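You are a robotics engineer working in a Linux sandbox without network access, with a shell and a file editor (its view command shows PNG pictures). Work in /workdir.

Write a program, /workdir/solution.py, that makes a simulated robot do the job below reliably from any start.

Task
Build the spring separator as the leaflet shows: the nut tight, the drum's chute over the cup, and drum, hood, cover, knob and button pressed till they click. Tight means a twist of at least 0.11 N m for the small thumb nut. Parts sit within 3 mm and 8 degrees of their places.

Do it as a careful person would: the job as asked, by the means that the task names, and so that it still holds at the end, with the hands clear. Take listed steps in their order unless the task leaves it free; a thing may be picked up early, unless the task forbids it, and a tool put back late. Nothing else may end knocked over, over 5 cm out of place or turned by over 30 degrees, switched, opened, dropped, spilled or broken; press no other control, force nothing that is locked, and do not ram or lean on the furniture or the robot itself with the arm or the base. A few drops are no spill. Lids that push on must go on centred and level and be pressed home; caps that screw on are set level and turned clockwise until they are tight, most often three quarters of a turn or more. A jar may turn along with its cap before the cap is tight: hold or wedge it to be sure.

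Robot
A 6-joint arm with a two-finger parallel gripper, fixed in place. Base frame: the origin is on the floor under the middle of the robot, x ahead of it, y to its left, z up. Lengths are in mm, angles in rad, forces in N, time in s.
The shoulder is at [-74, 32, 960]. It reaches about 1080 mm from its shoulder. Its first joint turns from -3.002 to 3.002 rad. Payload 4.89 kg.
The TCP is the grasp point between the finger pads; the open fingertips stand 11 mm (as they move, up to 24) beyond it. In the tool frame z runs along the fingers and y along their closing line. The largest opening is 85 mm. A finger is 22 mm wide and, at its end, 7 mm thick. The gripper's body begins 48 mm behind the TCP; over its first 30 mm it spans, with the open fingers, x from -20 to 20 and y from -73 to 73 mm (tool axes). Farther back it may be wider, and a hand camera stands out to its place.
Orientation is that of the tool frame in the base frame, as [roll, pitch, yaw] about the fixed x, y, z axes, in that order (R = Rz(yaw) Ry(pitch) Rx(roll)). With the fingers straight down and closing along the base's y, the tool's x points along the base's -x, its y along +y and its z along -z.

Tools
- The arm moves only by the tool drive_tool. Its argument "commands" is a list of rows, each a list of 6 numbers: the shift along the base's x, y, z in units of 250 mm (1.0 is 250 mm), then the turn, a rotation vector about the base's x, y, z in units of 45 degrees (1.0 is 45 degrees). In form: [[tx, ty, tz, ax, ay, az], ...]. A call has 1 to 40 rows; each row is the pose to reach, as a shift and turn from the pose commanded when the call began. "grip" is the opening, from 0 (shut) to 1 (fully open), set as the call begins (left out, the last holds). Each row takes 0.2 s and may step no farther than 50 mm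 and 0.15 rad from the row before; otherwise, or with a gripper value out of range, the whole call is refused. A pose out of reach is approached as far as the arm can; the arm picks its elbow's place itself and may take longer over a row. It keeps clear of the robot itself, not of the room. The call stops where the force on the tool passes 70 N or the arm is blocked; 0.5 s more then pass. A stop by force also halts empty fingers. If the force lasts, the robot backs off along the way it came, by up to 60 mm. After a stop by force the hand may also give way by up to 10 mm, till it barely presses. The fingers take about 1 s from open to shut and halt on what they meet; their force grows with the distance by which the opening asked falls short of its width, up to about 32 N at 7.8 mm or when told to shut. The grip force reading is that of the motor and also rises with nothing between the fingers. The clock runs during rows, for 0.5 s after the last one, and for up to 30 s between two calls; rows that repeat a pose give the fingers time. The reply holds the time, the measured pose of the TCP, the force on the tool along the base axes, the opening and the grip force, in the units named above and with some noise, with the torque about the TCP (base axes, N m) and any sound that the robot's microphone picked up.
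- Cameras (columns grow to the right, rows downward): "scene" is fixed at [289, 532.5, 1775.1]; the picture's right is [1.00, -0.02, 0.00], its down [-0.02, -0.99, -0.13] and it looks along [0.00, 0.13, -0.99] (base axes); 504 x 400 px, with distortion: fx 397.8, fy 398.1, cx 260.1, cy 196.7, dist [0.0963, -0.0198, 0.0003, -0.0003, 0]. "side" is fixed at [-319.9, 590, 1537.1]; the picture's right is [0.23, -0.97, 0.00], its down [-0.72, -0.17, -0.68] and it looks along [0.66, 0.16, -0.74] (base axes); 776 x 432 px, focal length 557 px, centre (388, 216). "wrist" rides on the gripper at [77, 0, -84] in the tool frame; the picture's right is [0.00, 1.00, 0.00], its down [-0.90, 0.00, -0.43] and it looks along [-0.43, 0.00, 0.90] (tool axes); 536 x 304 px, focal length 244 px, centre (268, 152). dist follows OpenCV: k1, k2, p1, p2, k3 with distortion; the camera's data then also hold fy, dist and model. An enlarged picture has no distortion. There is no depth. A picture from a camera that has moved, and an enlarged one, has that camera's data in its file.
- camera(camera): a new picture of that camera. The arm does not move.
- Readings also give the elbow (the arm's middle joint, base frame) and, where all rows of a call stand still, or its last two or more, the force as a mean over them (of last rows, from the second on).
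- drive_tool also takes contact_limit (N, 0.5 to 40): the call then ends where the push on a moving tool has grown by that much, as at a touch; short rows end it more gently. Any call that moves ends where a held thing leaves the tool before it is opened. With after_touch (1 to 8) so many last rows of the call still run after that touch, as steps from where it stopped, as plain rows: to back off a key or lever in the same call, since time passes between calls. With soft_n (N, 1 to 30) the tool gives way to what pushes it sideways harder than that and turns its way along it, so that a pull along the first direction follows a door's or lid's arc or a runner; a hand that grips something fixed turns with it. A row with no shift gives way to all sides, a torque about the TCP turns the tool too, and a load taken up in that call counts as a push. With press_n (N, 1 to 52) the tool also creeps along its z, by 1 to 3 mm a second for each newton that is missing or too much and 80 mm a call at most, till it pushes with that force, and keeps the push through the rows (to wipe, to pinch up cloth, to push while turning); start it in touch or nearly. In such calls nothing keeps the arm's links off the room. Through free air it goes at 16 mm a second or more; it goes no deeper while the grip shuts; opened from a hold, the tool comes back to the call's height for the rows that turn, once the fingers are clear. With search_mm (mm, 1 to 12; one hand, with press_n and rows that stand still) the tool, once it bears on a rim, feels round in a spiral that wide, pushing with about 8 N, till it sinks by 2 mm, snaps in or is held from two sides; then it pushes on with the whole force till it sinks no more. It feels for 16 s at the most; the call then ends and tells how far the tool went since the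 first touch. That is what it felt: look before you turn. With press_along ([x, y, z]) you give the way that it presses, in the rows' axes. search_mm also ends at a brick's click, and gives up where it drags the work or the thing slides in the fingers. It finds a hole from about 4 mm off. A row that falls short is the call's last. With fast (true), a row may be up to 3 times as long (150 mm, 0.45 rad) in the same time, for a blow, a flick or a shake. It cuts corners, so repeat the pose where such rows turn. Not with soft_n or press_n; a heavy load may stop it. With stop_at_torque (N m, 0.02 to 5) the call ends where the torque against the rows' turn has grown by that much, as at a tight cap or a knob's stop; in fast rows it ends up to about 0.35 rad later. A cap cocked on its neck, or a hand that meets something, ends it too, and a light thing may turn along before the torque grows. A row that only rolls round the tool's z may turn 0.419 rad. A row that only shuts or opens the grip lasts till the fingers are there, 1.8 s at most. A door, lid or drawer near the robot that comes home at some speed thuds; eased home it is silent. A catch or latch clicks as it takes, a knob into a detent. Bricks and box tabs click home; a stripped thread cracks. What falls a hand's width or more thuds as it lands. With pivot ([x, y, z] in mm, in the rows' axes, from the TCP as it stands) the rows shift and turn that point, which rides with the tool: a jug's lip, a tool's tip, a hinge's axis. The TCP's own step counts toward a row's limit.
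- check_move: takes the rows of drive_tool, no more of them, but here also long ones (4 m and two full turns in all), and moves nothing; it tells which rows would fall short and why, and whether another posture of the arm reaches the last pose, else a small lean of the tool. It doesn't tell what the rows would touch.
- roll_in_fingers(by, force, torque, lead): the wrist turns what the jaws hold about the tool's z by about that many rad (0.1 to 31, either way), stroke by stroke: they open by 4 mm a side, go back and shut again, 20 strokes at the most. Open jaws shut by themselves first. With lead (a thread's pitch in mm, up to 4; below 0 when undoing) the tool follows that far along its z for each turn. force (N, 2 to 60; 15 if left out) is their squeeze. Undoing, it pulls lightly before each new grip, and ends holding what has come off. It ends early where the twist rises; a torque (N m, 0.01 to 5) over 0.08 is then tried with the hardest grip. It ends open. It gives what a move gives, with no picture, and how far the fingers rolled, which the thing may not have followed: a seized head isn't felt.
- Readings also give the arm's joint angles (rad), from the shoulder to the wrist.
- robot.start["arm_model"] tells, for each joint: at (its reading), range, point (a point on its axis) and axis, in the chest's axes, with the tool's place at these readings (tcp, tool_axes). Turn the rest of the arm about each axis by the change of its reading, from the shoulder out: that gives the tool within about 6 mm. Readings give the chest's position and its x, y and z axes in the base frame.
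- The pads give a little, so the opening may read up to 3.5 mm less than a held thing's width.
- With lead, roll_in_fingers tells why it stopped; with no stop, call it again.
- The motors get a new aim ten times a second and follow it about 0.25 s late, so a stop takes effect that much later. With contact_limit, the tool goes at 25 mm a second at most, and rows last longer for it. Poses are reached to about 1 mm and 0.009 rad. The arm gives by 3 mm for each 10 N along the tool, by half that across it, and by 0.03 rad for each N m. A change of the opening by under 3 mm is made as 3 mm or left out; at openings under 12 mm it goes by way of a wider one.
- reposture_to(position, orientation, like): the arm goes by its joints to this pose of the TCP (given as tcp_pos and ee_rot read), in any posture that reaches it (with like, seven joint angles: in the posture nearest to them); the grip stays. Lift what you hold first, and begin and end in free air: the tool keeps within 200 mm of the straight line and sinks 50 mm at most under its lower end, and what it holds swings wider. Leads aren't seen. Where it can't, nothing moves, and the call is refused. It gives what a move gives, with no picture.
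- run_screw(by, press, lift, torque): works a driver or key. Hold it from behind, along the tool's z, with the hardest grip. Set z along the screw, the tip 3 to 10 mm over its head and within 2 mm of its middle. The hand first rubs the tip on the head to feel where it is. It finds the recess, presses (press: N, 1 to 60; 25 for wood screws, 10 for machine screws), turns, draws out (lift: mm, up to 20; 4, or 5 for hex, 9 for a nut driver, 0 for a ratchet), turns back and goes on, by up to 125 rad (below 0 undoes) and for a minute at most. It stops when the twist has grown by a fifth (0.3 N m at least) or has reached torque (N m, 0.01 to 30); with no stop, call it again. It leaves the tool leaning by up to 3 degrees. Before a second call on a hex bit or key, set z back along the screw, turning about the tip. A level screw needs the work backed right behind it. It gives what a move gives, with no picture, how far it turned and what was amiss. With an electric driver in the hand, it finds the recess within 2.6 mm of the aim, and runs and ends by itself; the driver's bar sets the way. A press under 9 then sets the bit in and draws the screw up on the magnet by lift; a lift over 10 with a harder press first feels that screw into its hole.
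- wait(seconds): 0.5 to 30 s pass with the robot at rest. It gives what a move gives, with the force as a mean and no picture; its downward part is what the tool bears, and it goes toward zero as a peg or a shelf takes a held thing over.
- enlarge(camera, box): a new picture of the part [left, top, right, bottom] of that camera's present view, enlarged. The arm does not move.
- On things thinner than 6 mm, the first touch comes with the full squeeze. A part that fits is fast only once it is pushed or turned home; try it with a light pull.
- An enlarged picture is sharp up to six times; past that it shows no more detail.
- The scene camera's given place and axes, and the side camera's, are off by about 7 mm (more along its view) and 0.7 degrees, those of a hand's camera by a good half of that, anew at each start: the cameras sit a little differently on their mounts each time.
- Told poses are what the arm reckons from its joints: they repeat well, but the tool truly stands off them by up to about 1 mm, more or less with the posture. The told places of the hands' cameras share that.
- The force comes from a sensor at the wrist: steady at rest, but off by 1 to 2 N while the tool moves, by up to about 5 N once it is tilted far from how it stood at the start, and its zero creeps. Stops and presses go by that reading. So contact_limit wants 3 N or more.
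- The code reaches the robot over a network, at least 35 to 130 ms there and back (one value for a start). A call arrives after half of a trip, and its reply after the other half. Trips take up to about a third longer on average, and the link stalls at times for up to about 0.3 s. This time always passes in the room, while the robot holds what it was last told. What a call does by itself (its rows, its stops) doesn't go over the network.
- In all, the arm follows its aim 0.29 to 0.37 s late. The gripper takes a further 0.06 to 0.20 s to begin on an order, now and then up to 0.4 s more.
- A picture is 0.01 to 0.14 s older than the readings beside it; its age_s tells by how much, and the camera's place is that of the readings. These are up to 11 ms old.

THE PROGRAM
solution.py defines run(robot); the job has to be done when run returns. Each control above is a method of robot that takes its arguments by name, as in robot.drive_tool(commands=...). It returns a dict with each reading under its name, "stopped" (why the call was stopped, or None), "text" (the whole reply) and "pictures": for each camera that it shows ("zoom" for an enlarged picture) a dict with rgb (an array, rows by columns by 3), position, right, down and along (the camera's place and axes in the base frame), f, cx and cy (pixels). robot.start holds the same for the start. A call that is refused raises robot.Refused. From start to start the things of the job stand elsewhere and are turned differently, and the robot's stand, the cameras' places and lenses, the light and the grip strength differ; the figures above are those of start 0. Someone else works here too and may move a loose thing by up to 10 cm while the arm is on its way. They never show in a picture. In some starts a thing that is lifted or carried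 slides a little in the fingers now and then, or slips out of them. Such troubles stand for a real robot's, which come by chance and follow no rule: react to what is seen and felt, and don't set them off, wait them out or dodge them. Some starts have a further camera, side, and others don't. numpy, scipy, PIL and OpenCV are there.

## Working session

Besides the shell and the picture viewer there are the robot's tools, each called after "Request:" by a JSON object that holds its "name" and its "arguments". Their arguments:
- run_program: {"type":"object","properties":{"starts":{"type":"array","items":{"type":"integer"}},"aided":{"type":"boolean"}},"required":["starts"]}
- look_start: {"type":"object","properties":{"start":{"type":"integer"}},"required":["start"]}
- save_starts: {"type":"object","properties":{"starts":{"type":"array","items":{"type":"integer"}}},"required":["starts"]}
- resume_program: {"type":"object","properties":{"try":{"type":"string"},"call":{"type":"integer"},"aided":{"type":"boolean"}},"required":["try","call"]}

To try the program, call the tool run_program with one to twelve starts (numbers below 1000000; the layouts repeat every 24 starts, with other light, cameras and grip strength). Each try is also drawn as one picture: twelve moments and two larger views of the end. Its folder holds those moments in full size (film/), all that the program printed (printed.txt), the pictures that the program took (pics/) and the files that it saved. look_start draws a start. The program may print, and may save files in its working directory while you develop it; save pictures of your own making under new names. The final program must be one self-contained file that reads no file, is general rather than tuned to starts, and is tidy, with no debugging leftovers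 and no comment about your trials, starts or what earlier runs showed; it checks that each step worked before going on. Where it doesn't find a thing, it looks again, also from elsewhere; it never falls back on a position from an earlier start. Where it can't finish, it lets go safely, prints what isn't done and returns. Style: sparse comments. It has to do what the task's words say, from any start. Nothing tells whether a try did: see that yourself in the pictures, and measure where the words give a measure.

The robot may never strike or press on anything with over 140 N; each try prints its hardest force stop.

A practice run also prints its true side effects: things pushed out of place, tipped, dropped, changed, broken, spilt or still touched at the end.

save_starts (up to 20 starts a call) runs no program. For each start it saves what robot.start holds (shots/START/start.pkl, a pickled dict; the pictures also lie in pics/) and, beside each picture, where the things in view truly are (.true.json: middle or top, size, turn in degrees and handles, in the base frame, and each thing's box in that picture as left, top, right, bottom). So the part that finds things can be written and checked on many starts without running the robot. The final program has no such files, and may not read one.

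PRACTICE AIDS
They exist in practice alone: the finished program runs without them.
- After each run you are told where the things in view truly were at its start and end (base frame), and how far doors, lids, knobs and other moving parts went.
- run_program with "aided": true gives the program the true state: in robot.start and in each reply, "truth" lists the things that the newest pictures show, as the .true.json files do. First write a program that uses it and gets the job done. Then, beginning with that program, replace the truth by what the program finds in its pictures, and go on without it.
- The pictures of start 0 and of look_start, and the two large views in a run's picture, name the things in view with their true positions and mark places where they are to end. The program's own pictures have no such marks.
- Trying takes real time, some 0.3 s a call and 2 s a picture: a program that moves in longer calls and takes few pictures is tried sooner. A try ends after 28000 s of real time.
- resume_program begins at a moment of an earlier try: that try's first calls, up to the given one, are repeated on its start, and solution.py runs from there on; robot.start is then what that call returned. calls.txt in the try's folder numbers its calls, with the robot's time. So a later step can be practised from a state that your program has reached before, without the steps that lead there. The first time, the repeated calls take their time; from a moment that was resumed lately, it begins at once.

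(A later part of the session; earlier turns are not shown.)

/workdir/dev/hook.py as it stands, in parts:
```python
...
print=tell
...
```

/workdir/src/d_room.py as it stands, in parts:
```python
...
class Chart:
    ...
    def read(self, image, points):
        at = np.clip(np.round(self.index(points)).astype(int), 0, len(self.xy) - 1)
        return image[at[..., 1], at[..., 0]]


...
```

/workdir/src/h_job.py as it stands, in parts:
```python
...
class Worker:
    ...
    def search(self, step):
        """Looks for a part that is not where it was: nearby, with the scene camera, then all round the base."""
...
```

Request:
{"name": "run_program", "arguments": {"starts": [141,120,121,122,123,124,125,126,128,129,130,132]}}

```text
start 141: the program ran to its end; ended at 710 s after 421 calls; force stops 0; side effects: none; picture: runs/017_start141/film.png
truly, at the start (base frame, mm): separator base middle [205.0, 795.0, 779.0], turned 0.0 degrees; floor disc middle [173.0, 910.0, 745.0], turned 40.0 degrees; rotor middle [383.0, 635.0, 747.0], turned -16.0 degrees; catch cup middle [405.0, 739.0, 758.0], turned -147.0 degrees; baffle ring middle [11.0, 745.0, 749.0], turned 8.0 degrees; hopper middle [274.0, 952.0, 758.0], turned 94.0 degrees; battery middle [444.0, 627.0, 765.0], turned -55.0 degrees; battery middle [101.0, 904.0, 765.0], turned 111.0 degrees; small thumb nut middle [230.0, 697.0, 747.0], turned 96.0 degrees; separator drum middle [-28.0, 862.0, 765.0], turned -178.0 degrees; drum hood middle [52.0, 655.0, 750.0], turned 80.0 degrees; battery cover middle [404.0, 912.0, 761.0], turned 177.0 degrees; speed knob middle [285.0, 644.0, 749.0], turned -174.0 degrees; run button middle [159.0, 654.0, 747.0], turned 38.0 degrees
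truly, at the end (base frame, mm): separator base middle [205.0, 795.0, 779.0], turned 0.0 degrees; floor disc middle [143.0, 800.0, 787.0], turned -59.0 degrees; rotor middle [143.0, 799.0, 799.0], turned 90.0 degrees; catch cup middle [211.0, 800.0, 800.0], turned -155.0 degrees; baffle ring middle [143.0, 800.0, 855.0], turned -76.0 degrees; hopper middle [143.0, 799.0, 883.0], turned 115.0 degrees; battery middle [283.0, 796.0, 807.0], turned -35.0 degrees; battery middle [282.0, 829.0, 807.0], turned 111.0 degrees; small thumb nut middle [143.0, 800.0, 813.0], turned 69.0 degrees; separator drum middle [155.0, 800.0, 818.0], turned 0.0 degrees; drum hood middle [143.0, 800.0, 866.0], turned 81.0 degrees; battery cover middle [283.0, 813.0, 809.0], turned 0.0 degrees; speed knob middle [283.0, 753.0, 791.0], turned -173.0 degrees; run button middle [233.0, 752.0, 790.0], turned 78.0 degrees; wedge cord lock middle [-112.0, 800.0, 746.0], turned -25.0 degrees; separator leaflet middle [144.0, 1128.0, 873.0], turned 9.0 degrees
TROUBLE 246 cup the cup is not where it should be
TROUBLE 343 ring the ring slipped in the fingers
real 1135 s, 421 calls

start 120: the program ran to its end; ended at 784 s after 450 calls; force stops 0; side effects: none; picture: runs/017_start120/film.png
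truly, at the start (base frame, mm): separator base middle [305.0, 745.0, 779.0], turned 0.0 degrees; floor disc middle [178.0, 612.0, 745.0], turned -18.0 degrees; rotor middle [274.0, 613.0, 747.0], turned -82.0 degrees; catch cup middle [392.0, 584.0, 758.0], turned -103.0 degrees; baffle ring middle [140.0, 734.0, 749.0], turned -178.0 degrees; hopper middle [211.0, 864.0, 758.0], turned -46.0 degrees; battery middle [509.0, 765.0, 765.0], turned -135.0 degrees; battery middle [513.0, 655.0, 765.0], turned 78.0 degrees; small thumb nut middle [460.0, 755.0, 747.0], turned 171.0 degrees; separator drum middle [74.0, 822.0, 765.0], turned -179.0 degrees; drum hood middle [87.0, 612.0, 750.0], turned 87.0 degrees; battery cover middle [487.0, 872.0, 761.0], turned 46.0 degrees; speed knob middle [464.0, 648.0, 749.0], turned -137.0 degrees; run button middle [303.0, 891.0, 747.0], turned -19.0 degrees; triangle ring middle [-13.0, 612.0, 745.0], turned 20.0 degrees
truly, at the end (base frame, mm): separator base middle [305.0, 745.0, 779.0], turned 0.0 degrees; floor disc middle [242.0, 750.0, 787.0], turned -31.0 degrees; rotor middle [243.0, 750.0, 799.0], turned 180.0 degrees; catch cup middle [310.0, 750.0, 800.0], turned 178.0 degrees; baffle ring middle [243.0, 750.0, 855.0], turned -65.0 degrees; hopper middle [242.0, 749.0, 883.0], turned -35.0 degrees; battery middle [383.0, 746.0, 807.0], turned -125.0 degrees; battery middle [382.0, 779.0, 807.0], turned -172.0 degrees; small thumb nut middle [243.0, 750.0, 813.0], turned -160.0 degrees; separator drum middle [254.0, 750.0, 818.0], turned 0.0 degrees; drum hood middle [243.0, 750.0, 866.0], turned 117.0 degrees; battery cover middle [383.0, 763.0, 809.0], turned 0.0 degrees; speed knob middle [383.0, 703.0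, 791.0], turned -57.0 degrees; run button middle [333.0, 702.0, 790.0], turned 11.0 degrees; separator leaflet middle [219.0, 1057.0, 873.0], turned -7.0 degrees; wedge cord lock middle [-12.0, 750.0, 746.0], turned -25.0 degrees
TROUBLE 98 rear battery the rear battery slipped in the fingers
TROUBLE 305 drum the drum slipped in the fingers
TROUBLE 327 drum the drum is not where it should be
real 1237 s, 450 calls

start 121: the program ran to its end; ended at 688 s after 400 calls; force stops 0; side effects: none; picture: runs/017_start121/film.png
truly, at the start (base frame, mm): separator base middle [328.0, 806.0, 779.0], turned -8.0 degrees; floor disc middle [169.0, 652.0, 745.0], turned 4.0 degrees; rotor middle [153.0, 759.0, 747.0], turned 1.0 degrees; catch cup middle [468.0, 683.0, 758.0], turned -109.0 degrees; baffle ring middle [64.0, 781.0, 749.0], turned 13.0 degrees; hopper middle [244.0, 944.0, 758.0], turned 27.0 degrees; battery middle [476.0, 901.0, 765.0], turned 166.0 degrees; battery middle [334.0, 664.0, 765.0], turned -150.0 degrees; small thumb nut middle [545.0, 613.0, 747.0], turned 58.0 degrees; separator drum middle [129.0, 889.0, 765.0], turned 13.0 degrees; drum hood middle [96.0, 632.0, 750.0], turned -177.0 degrees; battery cover middle [356.0, 935.0, 761.0], turned -83.0 degrees; speed knob middle [340.0, 610.0, 749.0], turned -171.0 degrees; run button middle [245.0, 679.0, 747.0], turned 61.0 degrees
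truly, at the end (base frame, mm): separator base middle [328.0, 805.0, 779.0], turned -8.0 degrees; floor disc middle [267.0, 819.0, 787.0], turned -25.0 degrees; rotor middle [267.0, 820.0, 799.0], turned 82.0 degrees; catch cup middle [335.0, 810.0, 800.0], turned 133.0 degrees; baffle ring middle [268.0, 819.0, 855.0], turned -35.0 degrees; hopper middle [267.0, 819.0, 883.0], turned 39.0 degrees; battery middle [405.0, 796.0, 807.0], turned 158.0 degrees; battery middle [409.0, 828.0, 807.0], turned -158.0 degrees; small thumb nut middle [267.0, 819.0, 813.0], turned 4.0 degrees; separator drum middle [279.0, 818.0, 818.0], turned -8.0 degrees; drum hood middle [267.0, 819.0, 866.0], turned -175.0 degrees; battery cover middle [408.0, 812.0, 809.0], turned 172.0 degrees; speed knob middle [399.0, 753.0, 791.0], turned -179.0 degrees; run button middle [349.0, 759.0, 790.0], turned 72.0 degrees; separator leaflet middle [242.0, 1104.0, 873.0], turned 0.0 degrees; wedge cord lock middle [-12.0, 800.0, 746.0], turned -25.0 degrees
TROUBLE 48 rotor the rotor is not where it should be
real 1094 s, 400 calls

start 122: the program ran to its end; ended at 779 s after 441 calls; force stops 0; side effects: none; picture: runs/017_start122/film.png
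truly, at the start (base frame, mm): separator base middle [550.0, 513.0, 779.0], turned -46.0 degrees; floor disc middle [332.0, 482.0, 745.0], turned -50.0 degrees; rotor middle [434.0, 390.0, 747.0], turned -114.0 degrees; catch cup middle [712.0, 541.0, 758.0], turned 159.0 degrees; baffle ring middle [405.0, 627.0, 749.0], turned -31.0 degrees; hopper middle [569.0, 659.0, 758.0], turned 47.0 degrees; battery middle [786.0, 463.0, 765.0], turned -177.0 degrees; battery middle [453.0, 468.0, 765.0], turned 85.0 degrees; small thumb nut middle [490.0, 317.0, 747.0], turned -17.0 degrees; separator drum middle [469.0, 714.0, 765.0], turned 110.0 degrees; drum hood middle [268.0, 586.0, 750.0], turned -47.0 degrees; battery cover middle [703.0, 385.0, 761.0], turned -76.0 degrees; speed knob middle [382.0, 525.0, 749.0], turned -169.0 degrees; run button middle [664.0, 578.0, 747.0], turned -127.0 degrees; locating pin middle [670.0, 212.0, 764.0], turned -45.0 degrees; locating pin middle [700.0, 182.0, 764.0], turned -45.0 degrees
truly, at the end (base frame, mm): separator base middle [549.0, 513.0, 779.0], turned -47.0 degrees; floor disc middle [511.0, 561.0, 787.0], turned -117.0 degrees; rotor middle [511.0, 561.0, 799.0], turned -137.0 degrees; catch cup middle [557.0, 512.0, 800.0], turned -98.0 degrees; baffle ring middle [511.0, 561.0, 855.0], turned 32.0 degrees; hopper middle [511.0, 561.0, 883.0], turned 64.0 degrees; battery middle [628.0, 480.0, 807.0], turned -153.0 degrees; battery middle [604.0, 458.0, 807.0], turned 69.0 degrees; small thumb nut middle [511.0, 561.0, 813.0], turned -68.0 degrees; separator drum middle [519.0, 553.0, 818.0], turned -47.0 degrees; drum hood middle [511.0, 561.0, 866.0], turned -83.0 degrees; battery cover middle [616.0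, 468.0, 809.0], turned 133.0 degrees; speed knob middle [572.0, 427.0, 791.0], turned -156.0 degrees; run button middle [537.0, 463.0, 790.0], turned -24.0 degrees; separator leaflet middle [762.0, 744.0, 873.0], turned -54.0 degrees; wedge cord lock middle [310.0, 751.0, 746.0], turned -70.0 degrees
TROUBLE 399 hopper the hopper slipped in the fingers
real 1280 s, 441 calls

start 123: the program ran to its end; ended at 665 s after 392 calls; force stops 0; side effects: none; picture: runs/017_start123/film.png
truly, at the start (base frame, mm): separator base middle [205.0, 745.0, 779.0], turned 0.0 degrees; floor disc middle [240.0, 859.0, 745.0], turned 131.0 degrees; rotor middle [75.0, 593.0, 747.0], turned 61.0 degrees; catch cup middle [443.0, 647.0, 758.0], turned 75.0 degrees; baffle ring middle [16.0, 692.0, 749.0], turned -108.0 degrees; hopper middle [124.0, 880.0, 758.0], turned 6.0 degrees; battery middle [301.0, 620.0, 765.0], turned -111.0 degrees; battery middle [399.0, 578.0, 765.0], turned -3.0 degrees; small thumb nut middle [190.0, 645.0, 747.0], turned 117.0 degrees; separator drum middle [-5.0, 795.0, 765.0], turned -157.0 degrees; drum hood middle [-14.0, 604.0, 750.0], turned 175.0 degrees; battery cover middle [396.0, 808.0, 761.0], turned -78.0 degrees; speed knob middle [185.0, 577.0, 749.0], turned -163.0 degrees; run button middle [254.0, 592.0, 747.0], turned -143.0 degrees; triangle ring middle [-113.0, 612.0, 745.0], turned 20.0 degrees; round ring middle [-168.0, 680.0, 745.0], turned 0.0 degrees
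truly, at the end (base frame, mm): separator base middle [205.0, 745.0, 779.0], turned 0.0 degrees; floor disc middle [143.0, 750.0, 787.0], turned 71.0 degrees; rotor middle [143.0, 750.0, 799.0], turned 90.0 degrees; catch cup middle [211.0, 750.0, 800.0], turned 34.0 degrees; baffle ring middle [142.0, 750.0, 855.0], turned -58.0 degrees; hopper middle [143.0, 749.0, 883.0], turned 25.0 degrees; battery middle [282.0, 779.0, 807.0], turned -71.0 degrees; battery middle [282.0, 747.0, 807.0], turned 27.0 degrees; small thumb nut middle [143.0, 750.0, 813.0], turned 67.0 degrees; separator drum middle [155.0, 750.0, 818.0], turned 0.0 degrees; drum hood middle [143.0, 750.0, 866.0], turned 115.0 degrees; battery cover middle [283.0, 763.0, 809.0], turned 0.0 degrees; speed knob middle [283.0, 703.0, 791.0], turned -173.0 degrees; run button middle [233.0, 702.0, 790.0], turned -103.0 degrees; separator leaflet middle [106.0, 1032.0, 873.0], turned -1.0 degrees; wedge cord lock middle [-112.0, 750.0, 746.0], turned -25.0 degrees
real 1178 s, 392 calls

start 124: the program ran to its end; ended at 935 s after 521 calls; force stops 0; side effects: none; picture: runs/017_start124/film.png
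truly, at the start (base frame, mm): separator base middle [205.0, 745.0, 779.0], turned 0.0 degrees; floor disc middle [1.0, 595.0, 745.0], turned 162.0 degrees; rotor middle [85.0, 620.0, 747.0], turned 40.0 degrees; catch cup middle [399.0, 695.0, 758.0], turned -149.0 degrees; baffle ring middle [-28.0, 747.0, 749.0], turned -20.0 degrees; hopper middle [171.0, 893.0, 758.0], turned 180.0 degrees; battery middle [373.0, 796.0, 765.0], turned -163.0 degrees; battery middle [287.0, 585.0, 765.0], turned -176.0 degrees; small thumb nut middle [255.0, 648.0, 747.0], turned -81.0 degrees; separator drum middle [291.0, 863.0, 765.0], turned -19.0 degrees; drum hood middle [79.0, 866.0, 750.0], turned -102.0 degrees; battery cover middle [403.0, 878.0, 761.0], turned -121.0 degrees; speed knob middle [323.0, 638.0, 749.0], turned 61.0 degrees; run button middle [428.0, 580.0, 747.0], turned 86.0 degrees; triangle ring middle [-113.0, 612.0, 745.0], turned 20.0 degrees; wedge cord lock middle [-112.0, 750.0, 746.0], turned -25.0 degrees
truly, at the end (base frame, mm): separator base middle [205.0, 745.0, 779.0], turned 0.0 degrees; floor disc middle [143.0, 751.0, 787.0], turned 122.0 degrees; rotor middle [143.0, 750.0, 799.0], turned 90.0 degrees; catch cup middle [211.0, 750.0, 800.0], turned -179.0 degrees; baffle ring middle [143.0, 750.0, 855.0], turned -91.0 degrees; hopper middle [143.0, 750.0, 883.0], turned 139.0 degrees; battery middle [283.0, 779.0, 807.0], turned -94.0 degrees; battery middle [283.0, 746.0, 807.0], turned -156.0 degrees; small thumb nut middle [143.0, 750.0, 813.0], turned -127.0 degrees; separator drum middle [155.0, 749.0, 818.0], turned -3.0 degrees; drum hood middle [143.0, 750.0, 866.0], turned -82.0 degrees; battery cover middle [283.0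, 763.0, 809.0], turned 180.0 degrees; speed knob middle [283.0, 703.0, 791.0], turned 53.0 degrees; run button middle [233.0, 702.0, 790.0], turned 108.0 degrees; separator leaflet middle [190.0, 1044.0, 873.0], turned 3.0 degrees; wedge cord lock middle [-112.0, 750.0, 746.0], turned -25.0 degrees
TROUBLE 66 nut the nut is not where it should be
TROUBLE 74 nut the nut is not where it should be
TROUBLE 82 nut the nut is not where it should be
TROUBLE 90 nut the nut is not where it should be
TROUBLE 110 nut the nut is not where it should be
TROUBLE 225 knob the knob is not where it should be
TROUBLE 259 knob the knob is not where it should be
TROUBLE 279 knob the knob is not where it should be
TROUBLE 332 cover the cover slipped in the fingers
real 1688 s, 521 calls

start 125: the program ran to its end; ended at 718 s after 403 calls; force stops 0; side effects: none; picture: runs/017_start125/film.png
truly, at the start (base frame, mm): separator base middle [484.0, 468.0, 779.0], turned -37.0 degrees; floor disc middle [337.0, 427.0, 745.0], turned -63.0 degrees; rotor middle [302.0, 557.0, 747.0], turned -112.0 degrees; catch cup middle [688.0, 441.0, 758.0], turned -146.0 degrees; baffle ring middle [544.0, 619.0, 749.0], turned 171.0 degrees; hopper middle [646.0, 507.0, 758.0], turned 51.0 degrees; battery middle [727.0, 318.0, 765.0], turned -154.0 degrees; battery middle [479.0, 307.0, 765.0], turned -33.0 degrees; small thumb nut middle [577.0, 275.0, 747.0], turned -90.0 degrees; separator drum middle [458.0, 715.0, 765.0], turned 49.0 degrees; drum hood middle [403.0, 340.0, 750.0], turned 72.0 degrees; battery cover middle [815.0, 396.0, 761.0], turned 30.0 degrees; speed knob middle [766.0, 466.0, 749.0], turned 69.0 degrees; run button middle [699.0,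 532.0, 747.0], turned 81.0 degrees; triangle ring middle [211.0, 583.0, 745.0], turned -25.0 degrees; round ring middle [221.0, 670.0, 745.0], turned -45.0 degrees
truly, at the end (base frame, mm): separator base middle [484.0, 467.0, 779.0], turned -37.0 degrees; floor disc middle [437.0, 509.0, 787.0], turned -140.0 degrees; rotor middle [437.0, 509.0, 799.0], turned -37.0 degrees; catch cup middle [492.0, 468.0, 800.0], turned -133.0 degrees; baffle ring middle [437.0, 508.0, 855.0], turned -146.0 degrees; hopper middle [436.0, 509.0, 883.0], turned 36.0 degrees; battery middle [547.0, 422.0, 807.0], turned -156.0 degrees; battery middle [566.0, 448.0, 807.0], turned 22.0 degrees; small thumb nut middle [437.0, 509.0, 813.0], turned -51.0 degrees; separator drum middle [447.0, 501.0, 818.0], turned -37.0 degrees; drum hood middle [437.0, 509.0, 866.0], turned 86.0 degrees; battery cover middle [557.0, 435.0, 809.0], turned -36.0 degrees; speed knob middle [521.0, 387.0, 791.0], turned 152.0 degrees; run button middle [481.0, 416.0, 790.0], turned 125.0 degrees; wedge cord lock middle [310.0, 680.0, 746.0], turned -70.0 degrees; triangle ring middle [211.0, 583.0, 745.0], turned -25.0 degrees
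TROUBLE 119 front battery the front battery slipped in the fingers
real 1183 s, 403 calls

start 126: the program ran to its end; ended at 742 s after 435 calls; force stops 0; side effects: none; picture: runs/017_start126/film.png
truly, at the start (base frame, mm): separator base middle [611.0, 443.0, 779.0], turned -47.0 degrees; floor disc middle [388.0, 424.0, 745.0], turned -45.0 degrees; rotor middle [482.0, 340.0, 747.0], turned 165.0 degrees; catch cup middle [731.0, 241.0, 758.0], turned 153.0 degrees; baffle ring middle [450.0, 585.0, 749.0], turned -38.0 degrees; hopper middle [653.0, 584.0, 758.0], turned -45.0 degrees; battery middle [737.0, 529.0, 765.0], turned -144.0 degrees; battery middle [604.0, 282.0, 765.0], turned -93.0 degrees; small thumb nut middle [610.0, 208.0, 747.0], turned -86.0 degrees; separator drum middle [533.0, 657.0, 765.0], turned 138.0 degrees; drum hood middle [375.0, 542.0, 750.0], turned 147.0 degrees; battery cover middle [789.0, 375.0, 761.0], turned -12.0 degrees; speed knob middle [466.0, 442.0, 749.0], turned 114.0 degrees; run button middle [731.0, 329.0, 747.0], turned 46.0 degrees; triangle ring middle [282.0, 583.0, 745.0], turned -25.0 degrees; round ring middle [291.0, 670.0, 745.0], turned -45.0 degrees
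truly, at the end (base frame, mm): separator base middle [611.0, 443.0, 779.0], turned -47.0 degrees; floor disc middle [573.0, 491.0, 787.0], turned -102.0 degrees; rotor middle [573.0, 491.0, 799.0], turned 133.0 degrees; catch cup middle [619.0, 441.0, 800.0], turned 115.0 degrees; baffle ring middle [572.0, 491.0, 855.0], turned -5.0 degrees; hopper middle [572.0, 491.0, 883.0], turned -93.0 degrees; battery middle [665.0, 387.0, 807.0], turned -101.0 degrees; battery middle [689.0, 408.0, 807.0], turned -100.0 degrees; small thumb nut middle [572.0, 491.0, 813.0], turned -142.0 degrees; separator drum middle [580.0, 483.0, 818.0], turned -48.0 degrees; drum hood middle [572.0, 491.0, 866.0], turned 160.0 degrees; battery cover middle [677.0, 398.0, 809.0], turned 133.0 degrees; speed knob middle [633.0, 357.0, 791.0], turned 107.0 degrees; run button middle [598.0, 393.0, 790.0], turned 89.0 degrees; separator leaflet middle [828.0, 677.0, 873.0], turned -45.0 degrees; wedge cord lock middle [380.0, 680.0, 746.0], turned -70.0 degrees
TROUBLE 273 drum the drum slipped in the fingers
real 1235 s, 435 calls

start 128: the program ran to its end; ended at 712 s after 422 calls; force stops 0; side effects: none; picture: runs/017_start128/film.png
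truly, at the start (base frame, mm): separator base middle [198.0, 689.0, 779.0], turned -3.0 degrees; floor disc middle [86.0, 529.0, 745.0], turned 11.0 degrees; rotor middle [270.0, 539.0, 747.0], turned -32.0 degrees; catch cup middle [350.0, 538.0, 758.0], turned -27.0 degrees; baffle ring middle [-17.0, 665.0, 749.0], turned 88.0 degrees; hopper middle [111.0, 803.0, 758.0], turned -13.0 degrees; battery middle [418.0, 570.0, 765.0], turned 98.0 degrees; battery middle [409.0, 721.0, 765.0], turned 100.0 degrees; small thumb nut middle [130.0, 591.0, 747.0], turned 19.0 degrees; separator drum middle [9.0, 825.0, 776.0], turned -47.0 degrees; drum hood middle [-12.0, 560.0, 750.0], turned 34.0 degrees; battery cover middle [347.0, 827.0, 761.0], turned 108.0 degrees; speed knob middle [472.0, 532.0, 749.0], turned -172.0 degrees; run button middle [407.0, 671.0, 747.0], turned 70.0 degrees; locating pin middle [524.0, 574.0, 764.0], turned 0.0 degrees; punch middle [524.0, 616.0, 767.0], turned 0.0 degrees
truly, at the end (base frame, mm): separator base middle [198.0, 689.0, 779.0], turned -3.0 degrees; floor disc middle [136.0, 697.0, 787.0], turned -65.0 degrees; rotor middle [137.0, 697.0, 799.0], turned -3.0 degrees; catch cup middle [204.0, 693.0, 800.0], turned -109.0 degrees; baffle ring middle [137.0, 697.0, 855.0], turned 55.0 degrees; hopper middle [136.0, 697.0, 883.0], turned -6.0 degrees; battery middle [276.0, 686.0, 807.0], turned 175.0 degrees; battery middle [278.0, 719.0, 807.0], turned 98.0 degrees; small thumb nut middle [137.0, 697.0, 813.0], turned -18.0 degrees; separator drum middle [148.0, 696.0, 818.0], turned -3.0 degrees; drum hood middle [137.0, 697.0, 866.0], turned 61.0 degrees; battery cover middle [277.0, 703.0, 809.0], turned -3.0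 degrees; speed knob middle [274.0, 643.0, 791.0], turned -168.0 degrees; run button middle [224.0, 644.0, 790.0], turned 127.0 degrees; wedge cord lock middle [-112.0, 700.0, 746.0], turned -25.0 degrees; separator leaflet middle [196.0, 1035.0, 873.0], turned -7.0 degrees
TROUBLE 162 knob the knob is not where it should be
TROUBLE 203 cover the cover slipped in the fingers
real 1250 s, 422 calls

start 129: the program ran to its end; ended at 632 s after 354 calls; force stops 0; side effects: none; picture: runs/017_start129/film.png
truly, at the start (base frame, mm): separator base middle [130.0, 673.0, 779.0], turned -6.0 degrees; floor disc middle [278.0, 545.0, 745.0], turned -133.0 degrees; rotor middle [166.0, 554.0, 747.0], turned 33.0 degrees; catch cup middle [372.0, 533.0, 758.0], turned -107.0 degrees; baffle ring middle [-88.0, 696.0, 749.0], turned 29.0 degrees; hopper middle [55.0, 826.0, 758.0], turned 73.0 degrees; battery middle [147.0, 812.0, 765.0], turned 13.0 degrees; battery middle [368.0, 735.0, 765.0], turned -92.0 degrees; small thumb nut middle [294.0, 699.0, 747.0], turned -53.0 degrees; separator drum middle [236.0, 811.0, 765.0], turned -106.0 degrees; drum hood middle [-70.0, 555.0, 750.0], turned 148.0 degrees; battery cover middle [369.0, 931.0, 761.0], turned 115.0 degrees; speed knob middle [320.0, 776.0, 749.0], turned -95.0 degrees; run button middle [287.0, 618.0, 747.0], turned -36.0 degrees; locating pin middle [474.0, 574.0, 764.0], turned 0.0 degrees; locating pin middle [516.0, 574.0, 764.0], turned 0.0 degrees
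truly, at the end (base frame, mm): separator base middle [130.0, 673.0, 779.0], turned -6.0 degrees; floor disc middle [69.0, 685.0, 787.0], turned 131.0 degrees; rotor middle [69.0, 684.0, 799.0], turned -6.0 degrees; catch cup middle [136.0, 677.0, 800.0], turned -42.0 degrees; baffle ring middle [69.0, 684.0, 855.0], turned 83.0 degrees; hopper middle [69.0, 684.0, 883.0], turned 107.0 degrees; battery middle [211.0, 698.0, 807.0], turned 97.0 degrees; battery middle [207.0, 666.0, 807.0], turned -127.0 degrees; small thumb nut middle [69.0, 684.0, 813.0], turned -16.0 degrees; separator drum middle [81.0, 683.0, 818.0], turned -7.0 degrees; drum hood middle [69.0, 684.0, 866.0], turned 93.0 degrees; battery cover middle [210.0, 682.0, 809.0], turned -6.0 degrees; speed knob middle [203.0, 623.0, 791.0], turned -1.0 degrees; run button middle [154.0, 627.0, 790.0], turned 58.0 degrees; wedge cord lock middle [-162.0, 700.0, 746.0], turned -25.0 degrees; separator leaflet middle [76.0, 998.0, 873.0], turned 2.0 degrees
real 1053 s, 354 calls

start 130: the program ran to its end; ended at 735 s after 421 calls; force stops 0; side effects: none; picture: runs/017_start130/film.png
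truly, at the start (base frame, mm): separator base middle [260.0, 761.0, 779.0], turned -5.0 degrees; floor disc middle [101.0, 588.0, 745.0], turned 31.0 degrees; rotor middle [291.0, 647.0, 747.0], turned -98.0 degrees; catch cup middle [378.0, 643.0, 758.0], turned 21.0 degrees; baffle ring middle [198.0, 593.0, 749.0], turned 92.0 degrees; hopper middle [108.0, 908.0, 758.0], turned -16.0 degrees; battery middle [440.0, 842.0, 765.0], turned 3.0 degrees; battery middle [444.0, 636.0, 765.0], turned -20.0 degrees; small thumb nut middle [24.0, 695.0, 747.0], turned -28.0 degrees; separator drum middle [78.0, 800.0, 765.0], turned -18.0 degrees; drum hood middle [13.0, 591.0, 750.0], turned 88.0 degrees; battery cover middle [467.0, 724.0, 761.0], turned -168.0 degrees; speed knob middle [218.0, 902.0, 749.0], turned 118.0 degrees; run button middle [205.0, 653.0, 747.0], turned -5.0 degrees; triangle ring middle [-63.0, 612.0, 745.0], turned 20.0 degrees; round ring middle [-118.0, 680.0, 745.0], turned 0.0 degrees
truly, at the end (base frame, mm): separator base middle [260.0, 761.0, 779.0], turned -5.0 degrees; floor disc middle [199.0, 771.0, 787.0], turned -14.0 degrees; rotor middle [199.0, 772.0, 799.0], turned -95.0 degrees; catch cup middle [266.0, 765.0, 800.0], turned -82.0 degrees; baffle ring middle [199.0, 771.0, 855.0], turned 118.0 degrees; hopper middle [198.0, 771.0, 883.0], turned -21.0 degrees; battery middle [341.0, 787.0, 807.0], turned 21.0 degrees; battery middle [337.0, 755.0, 807.0], turned 35.0 degrees; small thumb nut middle [199.0, 771.0, 813.0], turned -65.0 degrees; separator drum middle [210.0, 771.0, 818.0], turned -4.0 degrees; drum hood middle [199.0, 771.0, 866.0], turned 73.0 degrees; battery cover middle [339.0, 772.0, 809.0],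 turned -6.0 degrees; speed knob middle [334.0, 712.0, 791.0], turned 83.0 degrees; run button middle [284.0, 715.0, 790.0], turned 11.0 degrees; separator leaflet middle [263.0, 1078.0, 873.0], turned 3.0 degrees; wedge cord lock middle [-62.0, 750.0, 746.0], turned -25.0 degrees
TROUBLE 93 rear battery the rear battery is not where it should be
TROUBLE 328 ring the ring slipped in the fingers
real 1191 s, 421 calls

start 132: the program ran to its end; ended at 732 s after 398 calls; force stops 0; side effects: none; picture: runs/017_start132/film.png
truly, at the start (base frame, mm): separator base middle [672.0, 453.0, 779.0], turned -45.0 degrees; floor disc middle [598.0, 311.0, 745.0], turned -103.0 degrees; rotor middle [674.0, 270.0, 747.0], turned 32.0 degrees; catch cup middle [719.0, 222.0, 758.0], turned -45.0 degrees; baffle ring middle [558.0, 644.0, 749.0], turned -37.0 degrees; hopper middle [542.0, 401.0, 758.0], turned -88.0 degrees; battery middle [737.0, 527.0, 765.0], turned -154.0 degrees; battery middle [794.0, 285.0, 765.0], turned -10.0 degrees; small thumb nut middle [459.0, 557.0, 747.0], turned 55.0 degrees; separator drum middle [662.0, 725.0, 765.0], turned 51.0 degrees; drum hood middle [477.0, 485.0, 750.0], turned 34.0 degrees; battery cover middle [868.0, 449.0, 761.0], turned 20.0 degrees; speed knob middle [842.0, 262.0, 749.0], turned 7.0 degrees; run button middle [494.0, 356.0, 747.0], turned 174.0 degrees; locating pin middle [812.0, 141.0, 764.0], turned -45.0 degrees; triangle ring middle [353.0, 583.0, 745.0], turned -25.0 degrees
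truly, at the end (base frame, mm): separator base middle [671.0, 453.0, 779.0], turned -45.0 degrees; floor disc middle [631.0, 500.0, 787.0], turned -137.0 degrees; rotor middle [631.0, 501.0, 799.0], turned 135.0 degrees; catch cup middle [679.0, 452.0, 800.0], turned -109.0 degrees; baffle ring middle [631.0, 500.0, 855.0], turned -72.0 degrees; hopper middle [631.0, 500.0, 883.0], turned -92.0 degrees; battery middle [751.0, 421.0, 807.0], turned -158.0 degrees; battery middle [728.0, 398.0, 807.0], turned 55.0 degrees; small thumb nut middle [631.0, 500.0, 813.0], turned -39.0 degrees; separator drum middle [639.0, 491.0, 818.0], turned -46.0 degrees; drum hood middle [631.0, 500.0, 866.0], turned 99.0 degrees; battery cover middle [739.0, 410.0, 809.0], turned -45.0 degrees; speed knob middle [697.0, 368.0, 791.0], turned 63.0 degrees; run button middle [661.0, 402.0, 790.0], turned 159.0 degrees; wedge cord lock middle [451.0, 680.0, 746.0], turned -70.0 degrees; ladder lock middle [547.0, 776.0, 745.0], turned -30.0 degrees
real 1128 s, 398 calls
```

```bash
cd /workdir && cat > dev/stat.py <<'EOF'
import sys,glob,re
for d in sorted(glob.glob('/workdir/runs/%s_*'%sys.argv[1])):
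    L=open(d+'/log.txt').read().splitlines();out=[]
    for l in L:
        m=re.match(r"finish \('([\w ]+)', (\w+), array\(\[(.*)\]\), '(.*)'\)",l)
        if m and (m[1] in('button','knob','cover','drum','hood','nut') or m[2]!='True'):
            out.append('%s%s:%s%s'%(m[1],'' if m[2]=='True' else '!',m[3].split(',')[2].strip(),'*' if 'snap' in m[4] else ''))
    tw=[l for l in L if 'rose to the torque' in l]
    heard=[l.split('heard: ')[1][:40]+'@'+l.split()[0] for l in L if 'heard: ' in l and '#' in l[:4] and 'snap' not in l.split('heard: ')[1]]
    F=max(max(abs(float(x)) for x in m[1].split(',')) for l in L if (m:=re.search(r' F \[(.*?)\]',l)))
    print(d[-8:],' '.join(out),'| M',re.search(r' M \[.*?\]',tw[-1])[0] if tw else None,'Fmax',F,heard)
EOF
python dev/stat.py 017; grep "rose to" runs/017_start124/log.txt | cut -c1-420; sed -n '/next_move (.nut/,/next_move (.rear/p' runs/017_start124/log.txt | grep -v "look_around .* fit" | cut -c1-170 | head -70
```

```text
start120 nut:0.29 button:-0.11* knob:0.02* cover:0.91* drum:0.97* hood:0.69* | M  M [-0.04, 0.0, 0.0] Fmax 28.9 ['thud stopped in row 7: the held thing le@#304']
start121 nut:0.48 button:0.11* knob:0.26* cover:0.54* drum:0.72* hood:0.66* | M  M [0.05, 0.07, 0.0] Fmax 22.8 []
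start122 nut:0.32 button:0.16* knob:0.28* cover:0.68* drum:0.97* hood:0.32* | M  M [-0.01, 0.07, 0.0] Fmax 24.8 []
start123 nut:0.41 button:-0.01* knob:0.29* cover:0.78* drum:1.2* hood:1.44* | M  M [0.0, 0.02, 0.0] Fmax 25.5 []
start124 nut:0.5 button:0.24* knob:0.37* cover:0.69* drum:1.12* hood:0.49* | M  M [0.01, -0.08, -0.02] Fmax 25.3 []
start125 nut:0.47 button:0.22* knob:0.18* cover:0.77* drum:0.83* hood:0.43* | M  M [0.06, -0.14, -0.01] Fmax 25.8 []
start126 nut:0.19 button:0.03* knob:0.08* cover:0.79* drum:0.79* hood:0.04* | M  M [0.13, -0.02, 0.0] Fmax 25.5 []
start128 nut:0.15 button:0.09* knob:0.12* cover:0.59* drum:0.88* hood:0.56* | M  M [-0.05, -0.03, 0.0] Fmax 25.7 []
start129 nut:0.46 button:-0.04* knob:0.11* cover:0.69* drum:1.03* hood:1.48* | M  M [-0.04, -0.04, -0.02] Fmax 26.2 []
start130 nut:0.35 button:0.16* knob:0.38* cover:0.56* drum:0.94* hood:0.58* | M  M [0.0, 0.0, 0.0] Fmax 25.4 ['thud stopped in row 8: the held thing le@#327']
start132 nut:0.51 button:0.05* knob:0.24* cover:0.35* drum:0.89* hood:0.78* | M  M [-0.05, 0.02, 0.0] Fmax 25.3 []
start141 nut:0.33 button:0.04* knob:0.27* cover:0.89* drum:1.02* hood:0.38* | M  M [-0.05, 0.05, 0.0] Fmax 26.3 []
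  #136 roll_ t=383 0 {'by': 31.0, 'force': 15.0, 'torque': 0.16, 'lead': 1.0} [142.6, 750.1, 838.0] F [-0.5, 0.0, -0.2] M [0.01, -0.08, -0.02] w 34.3 0.1 fingers rolled: 4.171 strokes: 4 stopped: the twist at the wrist rose to the torque asked for
next_move ('nut', False, 1.8, 22.6, 'lean', 8, 8, 'q6', array([-0.14, -0.23]), array([164.92, 604.97])) cpu 0.1
next_move ('nut', False, 1.8, 22.6, 'lean', 8, 8, 'q6', array([-0.14, -0.23]), array([164.92, 604.97])) cpu 0.1
  #65 drive t=110 13 {'grip': 1.0} [515.1, 810.8, 837.7] F [-0.1, 0.7, 0.9] M [-0.12, -0.01, 0.01] w 85.1 0.0
  @66 inspect nut fit 0.25 [520.57 821.64 739.74] yaw 0.0 tilt 0.0
  @66 inspect nut fit 0.36 [514.33 809.36 739.54] yaw 0.0 tilt 0.0
  @66 inspect nut support 0.43 [514.33 809.36 739.54] yaw 0.0 tilt 0.0
TROUBLE 66 nut the nut is not where it should be
  #67 drive t=112 4 {} [515.6, 811.5, 908.3] F [-0.1, 0.4, 0.2] M [-0.06, -0.01, -0.03] w 85.1 0.0
  #68 drive t=114 4 {'grip': 1.0} [488.9, 763.9, 969.8] F [0.1, 0.7, -0.3] M [-0.1, 0.0, -0.02] w 85.1 0.1
look_around True cpu 5.1
next_move ('nut', False, 2.2, 22.6, 'lean', 24, 24, 'q6', array([-0.3 , -1.38]), array([ 50.91, 621.36])) cpu 0.6
next_move ('nut', False, 2.2, 22.6, 'lean', 24, 24, 'q6', array([-0.3 , -1.38]), array([ 50.91, 621.36])) cpu 0.6
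  #73 drive t=122 5 {'grip': 1.0} [510.9, 796.1, 844.3] F [0.8, 1.1, 1.7] M [-0.23, 0.14, 0.04] w 85.1 0.1
  @74 inspect nut fit 0.33 [514.34 808.29 739.59] yaw 0.0 tilt 0.0
  @74 inspect nut fit 0.33 [514.34 808.29 739.59] yaw 0.0 tilt 0.0
  @74 inspect nut support 0.40 [514.34 808.29 739.59] yaw 0.0 tilt 0.0
TROUBLE 74 nut the nut is not where it should be
  #75 drive t=124 4 {} [511.0, 796.0, 914.3] F [0.7, 0.8, 1.0] M [-0.15, 0.11, 0.01] w 85.1 0.1
  #76 drive t=125 5 {'grip': 1.0} [489.9, 765.3, 969.5] F [0.2, 0.6, -0.8] M [-0.08, 0.02, -0.02] w 85.1 0.1
look_around True cpu 5.9
next_move ('nut', False, 4.0, 22.6, 'lean', 16, 16, 'q6', array([-0.19, -0.24]), array([164.92, 604.97])) cpu 0.1
next_move ('nut', False, 4.0, 22.6, 'lean', 16, 16, 'q6', array([-0.19, -0.24]), array([164.92, 604.97])) cpu 0.1
  #81 drive t=134 6 {'grip': 1.0} [570.1, 801.5, 837.0] F [0.5, 0.4, 0.2] M [-0.08, 0.07, 0.02] w 85.1 0.1
  @82 inspect nut fit 0.32 [586.46 831.03 751.06] yaw -125.2 tilt 90.0
  @82 inspect nut fit 0.32 [586.46 831.03 751.06] yaw -125.2 tilt 90.0
  @82 inspect nut support 0.53 [586.46 831.03 751.06] yaw -125.2 tilt 90.0
TROUBLE 82 nut the nut is not where it should be
  #83 drive t=135 4 {} [570.0, 801.6, 906.7] F [0.4, 0.5, 0.4] M [-0.07, 0.08, -0.02] w 85.1 0.1
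  #84 drive t=137 4 {'grip': 1.0} [530.8, 740.3, 969.6] F [-0.1, 0.6, -0.7] M [-0.08, -0.01, -0.01] w 85.1 0.1
look_around True cpu 4.5
next_move ('nut', False, 5.1, 22.6, 'lean', 16, 16, 'q6', array([-0.56, -0.24]), array([164.92, 604.97])) cpu 0.2
next_move ('nut', False, 5.1, 22.6, 'lean', 16, 16, 'q6', array([-0.56, -0.24]), array([164.92, 604.97])) cpu 0.2
  #89 drive t=144 5 {'grip': 1.0} [572.7, 799.8, 836.8] F [0.1, 0.6, 1.1] M [-0.13, 0.01, 0.03] w 85.1 0.1
  @90 inspect nut fit 0.32 [578.04 833.41 751.12] yaw -96.6 tilt 90.0
  @90 inspect nut fit 0.32 [578.04 833.41 751.12] yaw -96.6 tilt 90.0
  @90 inspect nut support 0.53 [578.04 833.41 751.12] yaw -96.6 tilt 90.0
TROUBLE 90 nut the nut is not where it should be
  #91 drive t=145 4 {} [572.9, 800.2, 907.0] F [-0.2, 0.6, 0.4] M [-0.09, -0.02, -0.03] w 85.1 0.1
  #92 drive t=147 5 {'grip': 1.0} [530.8, 740.7, 969.5] F [-0.2, 0.5, -0.6] M [-0.08, -0.03, -0.02] w 85.1 0.0
look_around False cpu 4.7
  #97 drive t=156 14 {} [410.4, 313.3, 1040.0] F [0.0, 0.2, 0.1] M [-0.02, 0.0, 0.01] w 85.1 0.1
  @99 scene_base base support 0.97 [204.89 744.91 740.08] yaw -0.2 tilt 0.0
survey 
   nut [464.28 542.48 751.04] yaw 9.0 tilt 90.0
   rear battery [372.38 795.19 739.69] yaw 0.0 tilt 0.0
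   front battery [287.22 584.95 739.69] yaw 0.0 tilt 0.0
   button [428.22 579.8  739.69] yaw 0.0 tilt 0.0
   knob [310.3  825.74 750.69] yaw 78.6 tilt 90.0
   cover [388.7  853.31 760.69] yaw 59.4 tilt 90.0
   cup [399.1  694.81 739.19] yaw 0.0 tilt 0.0
   drum [292.44 900.54 769.21] yaw -19.4 tilt 90.0
   ring [-28.93 747.47 739.69] yaw 0.0 tilt 0.0
   hood [ 78.57 866.32 739.69] yaw 0.0 tilt 0.0
   hopper [170.64 892.88 739.69] yaw 0.0 tilt 0.0 cpu 115.2
next_move ('nut', False, 8.7, 22.6, 'lean', 0, 0, 'q6', array([0.57, 0.27]), array([-17.59, 618.43])) cpu 1.8
next_move ('nut', False, 8.7, 22.6, 'lean', 0, 0, 'q6', array([0.57, 0.27]), array([-17.59, 618.43])) cpu 1.8
  #109 drive t=191 10 {'grip': 1.0} [486.4, 546.0, 845.4] F [-0.4, -0.2, -0.1] M [0.02, -0.08, -0.02] w 85.1 0.2
  @110 inspect nut fit 0.13 [477.34 542.15 750.97] yaw -177.5 tilt 90.0
  @110 inspect nut fit 0.13 [477.34 542.15 750.97] yaw -177.5 tilt 90.0
TROUBLE 110 nut the nut is not where it should be
  #111 drive t=193 4 {} [485.9, 545.5, 915.3] F [-0.5, 0.1, -0.5] M [-0.02, -0.06, -0.02] w 85.1 0.2
  #112 drive t=195 7 {'grip': 1.0} [480.2, 555.5, 969.3] F [-0.4, 0.1, -0.3] M [0.01, -0.05, -0.02] w 85.1 0.0
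look_around True cpu 3.6
next_move ('nut', True, 3.4, 22.6, 'lean', 0, 0, 'q6', array([-0.49,  0.59]), array([142.93, 750.1 ])) cpu 0.1
next_move ('nut', True, 3.4, 22.6, 'lean', 0, 0, 'q6', array([-0.49,  0.59]), array([142.93, 750.1 ])) cpu 0.1
  #117 drive t=201 9 {'grip': 1.0} [255.2, 663.6, 836.0] F [-0.3, 0.0, -0.6] M [-0.01, -0.06, 0.01] w 85.1 0.0
  @118 inspect nut fit 0.98 [255.03 648.04 739.79] yaw 0.0 tilt 0.0
  @118 inspect nut fit 0.98 [255.03 648.06 739.73] yaw 0.0 tilt 0.0
  @118 inspect nut support 0.98 [255.03 648.06 739.73] yaw 0.0 tilt 0.0
next_move ('nut', True, 3.4, 22.6, 'lean', 0, 0, 'q6', array([-0.49,  0.59]), array([142.93, 750.1 ])) cpu 0.1
```

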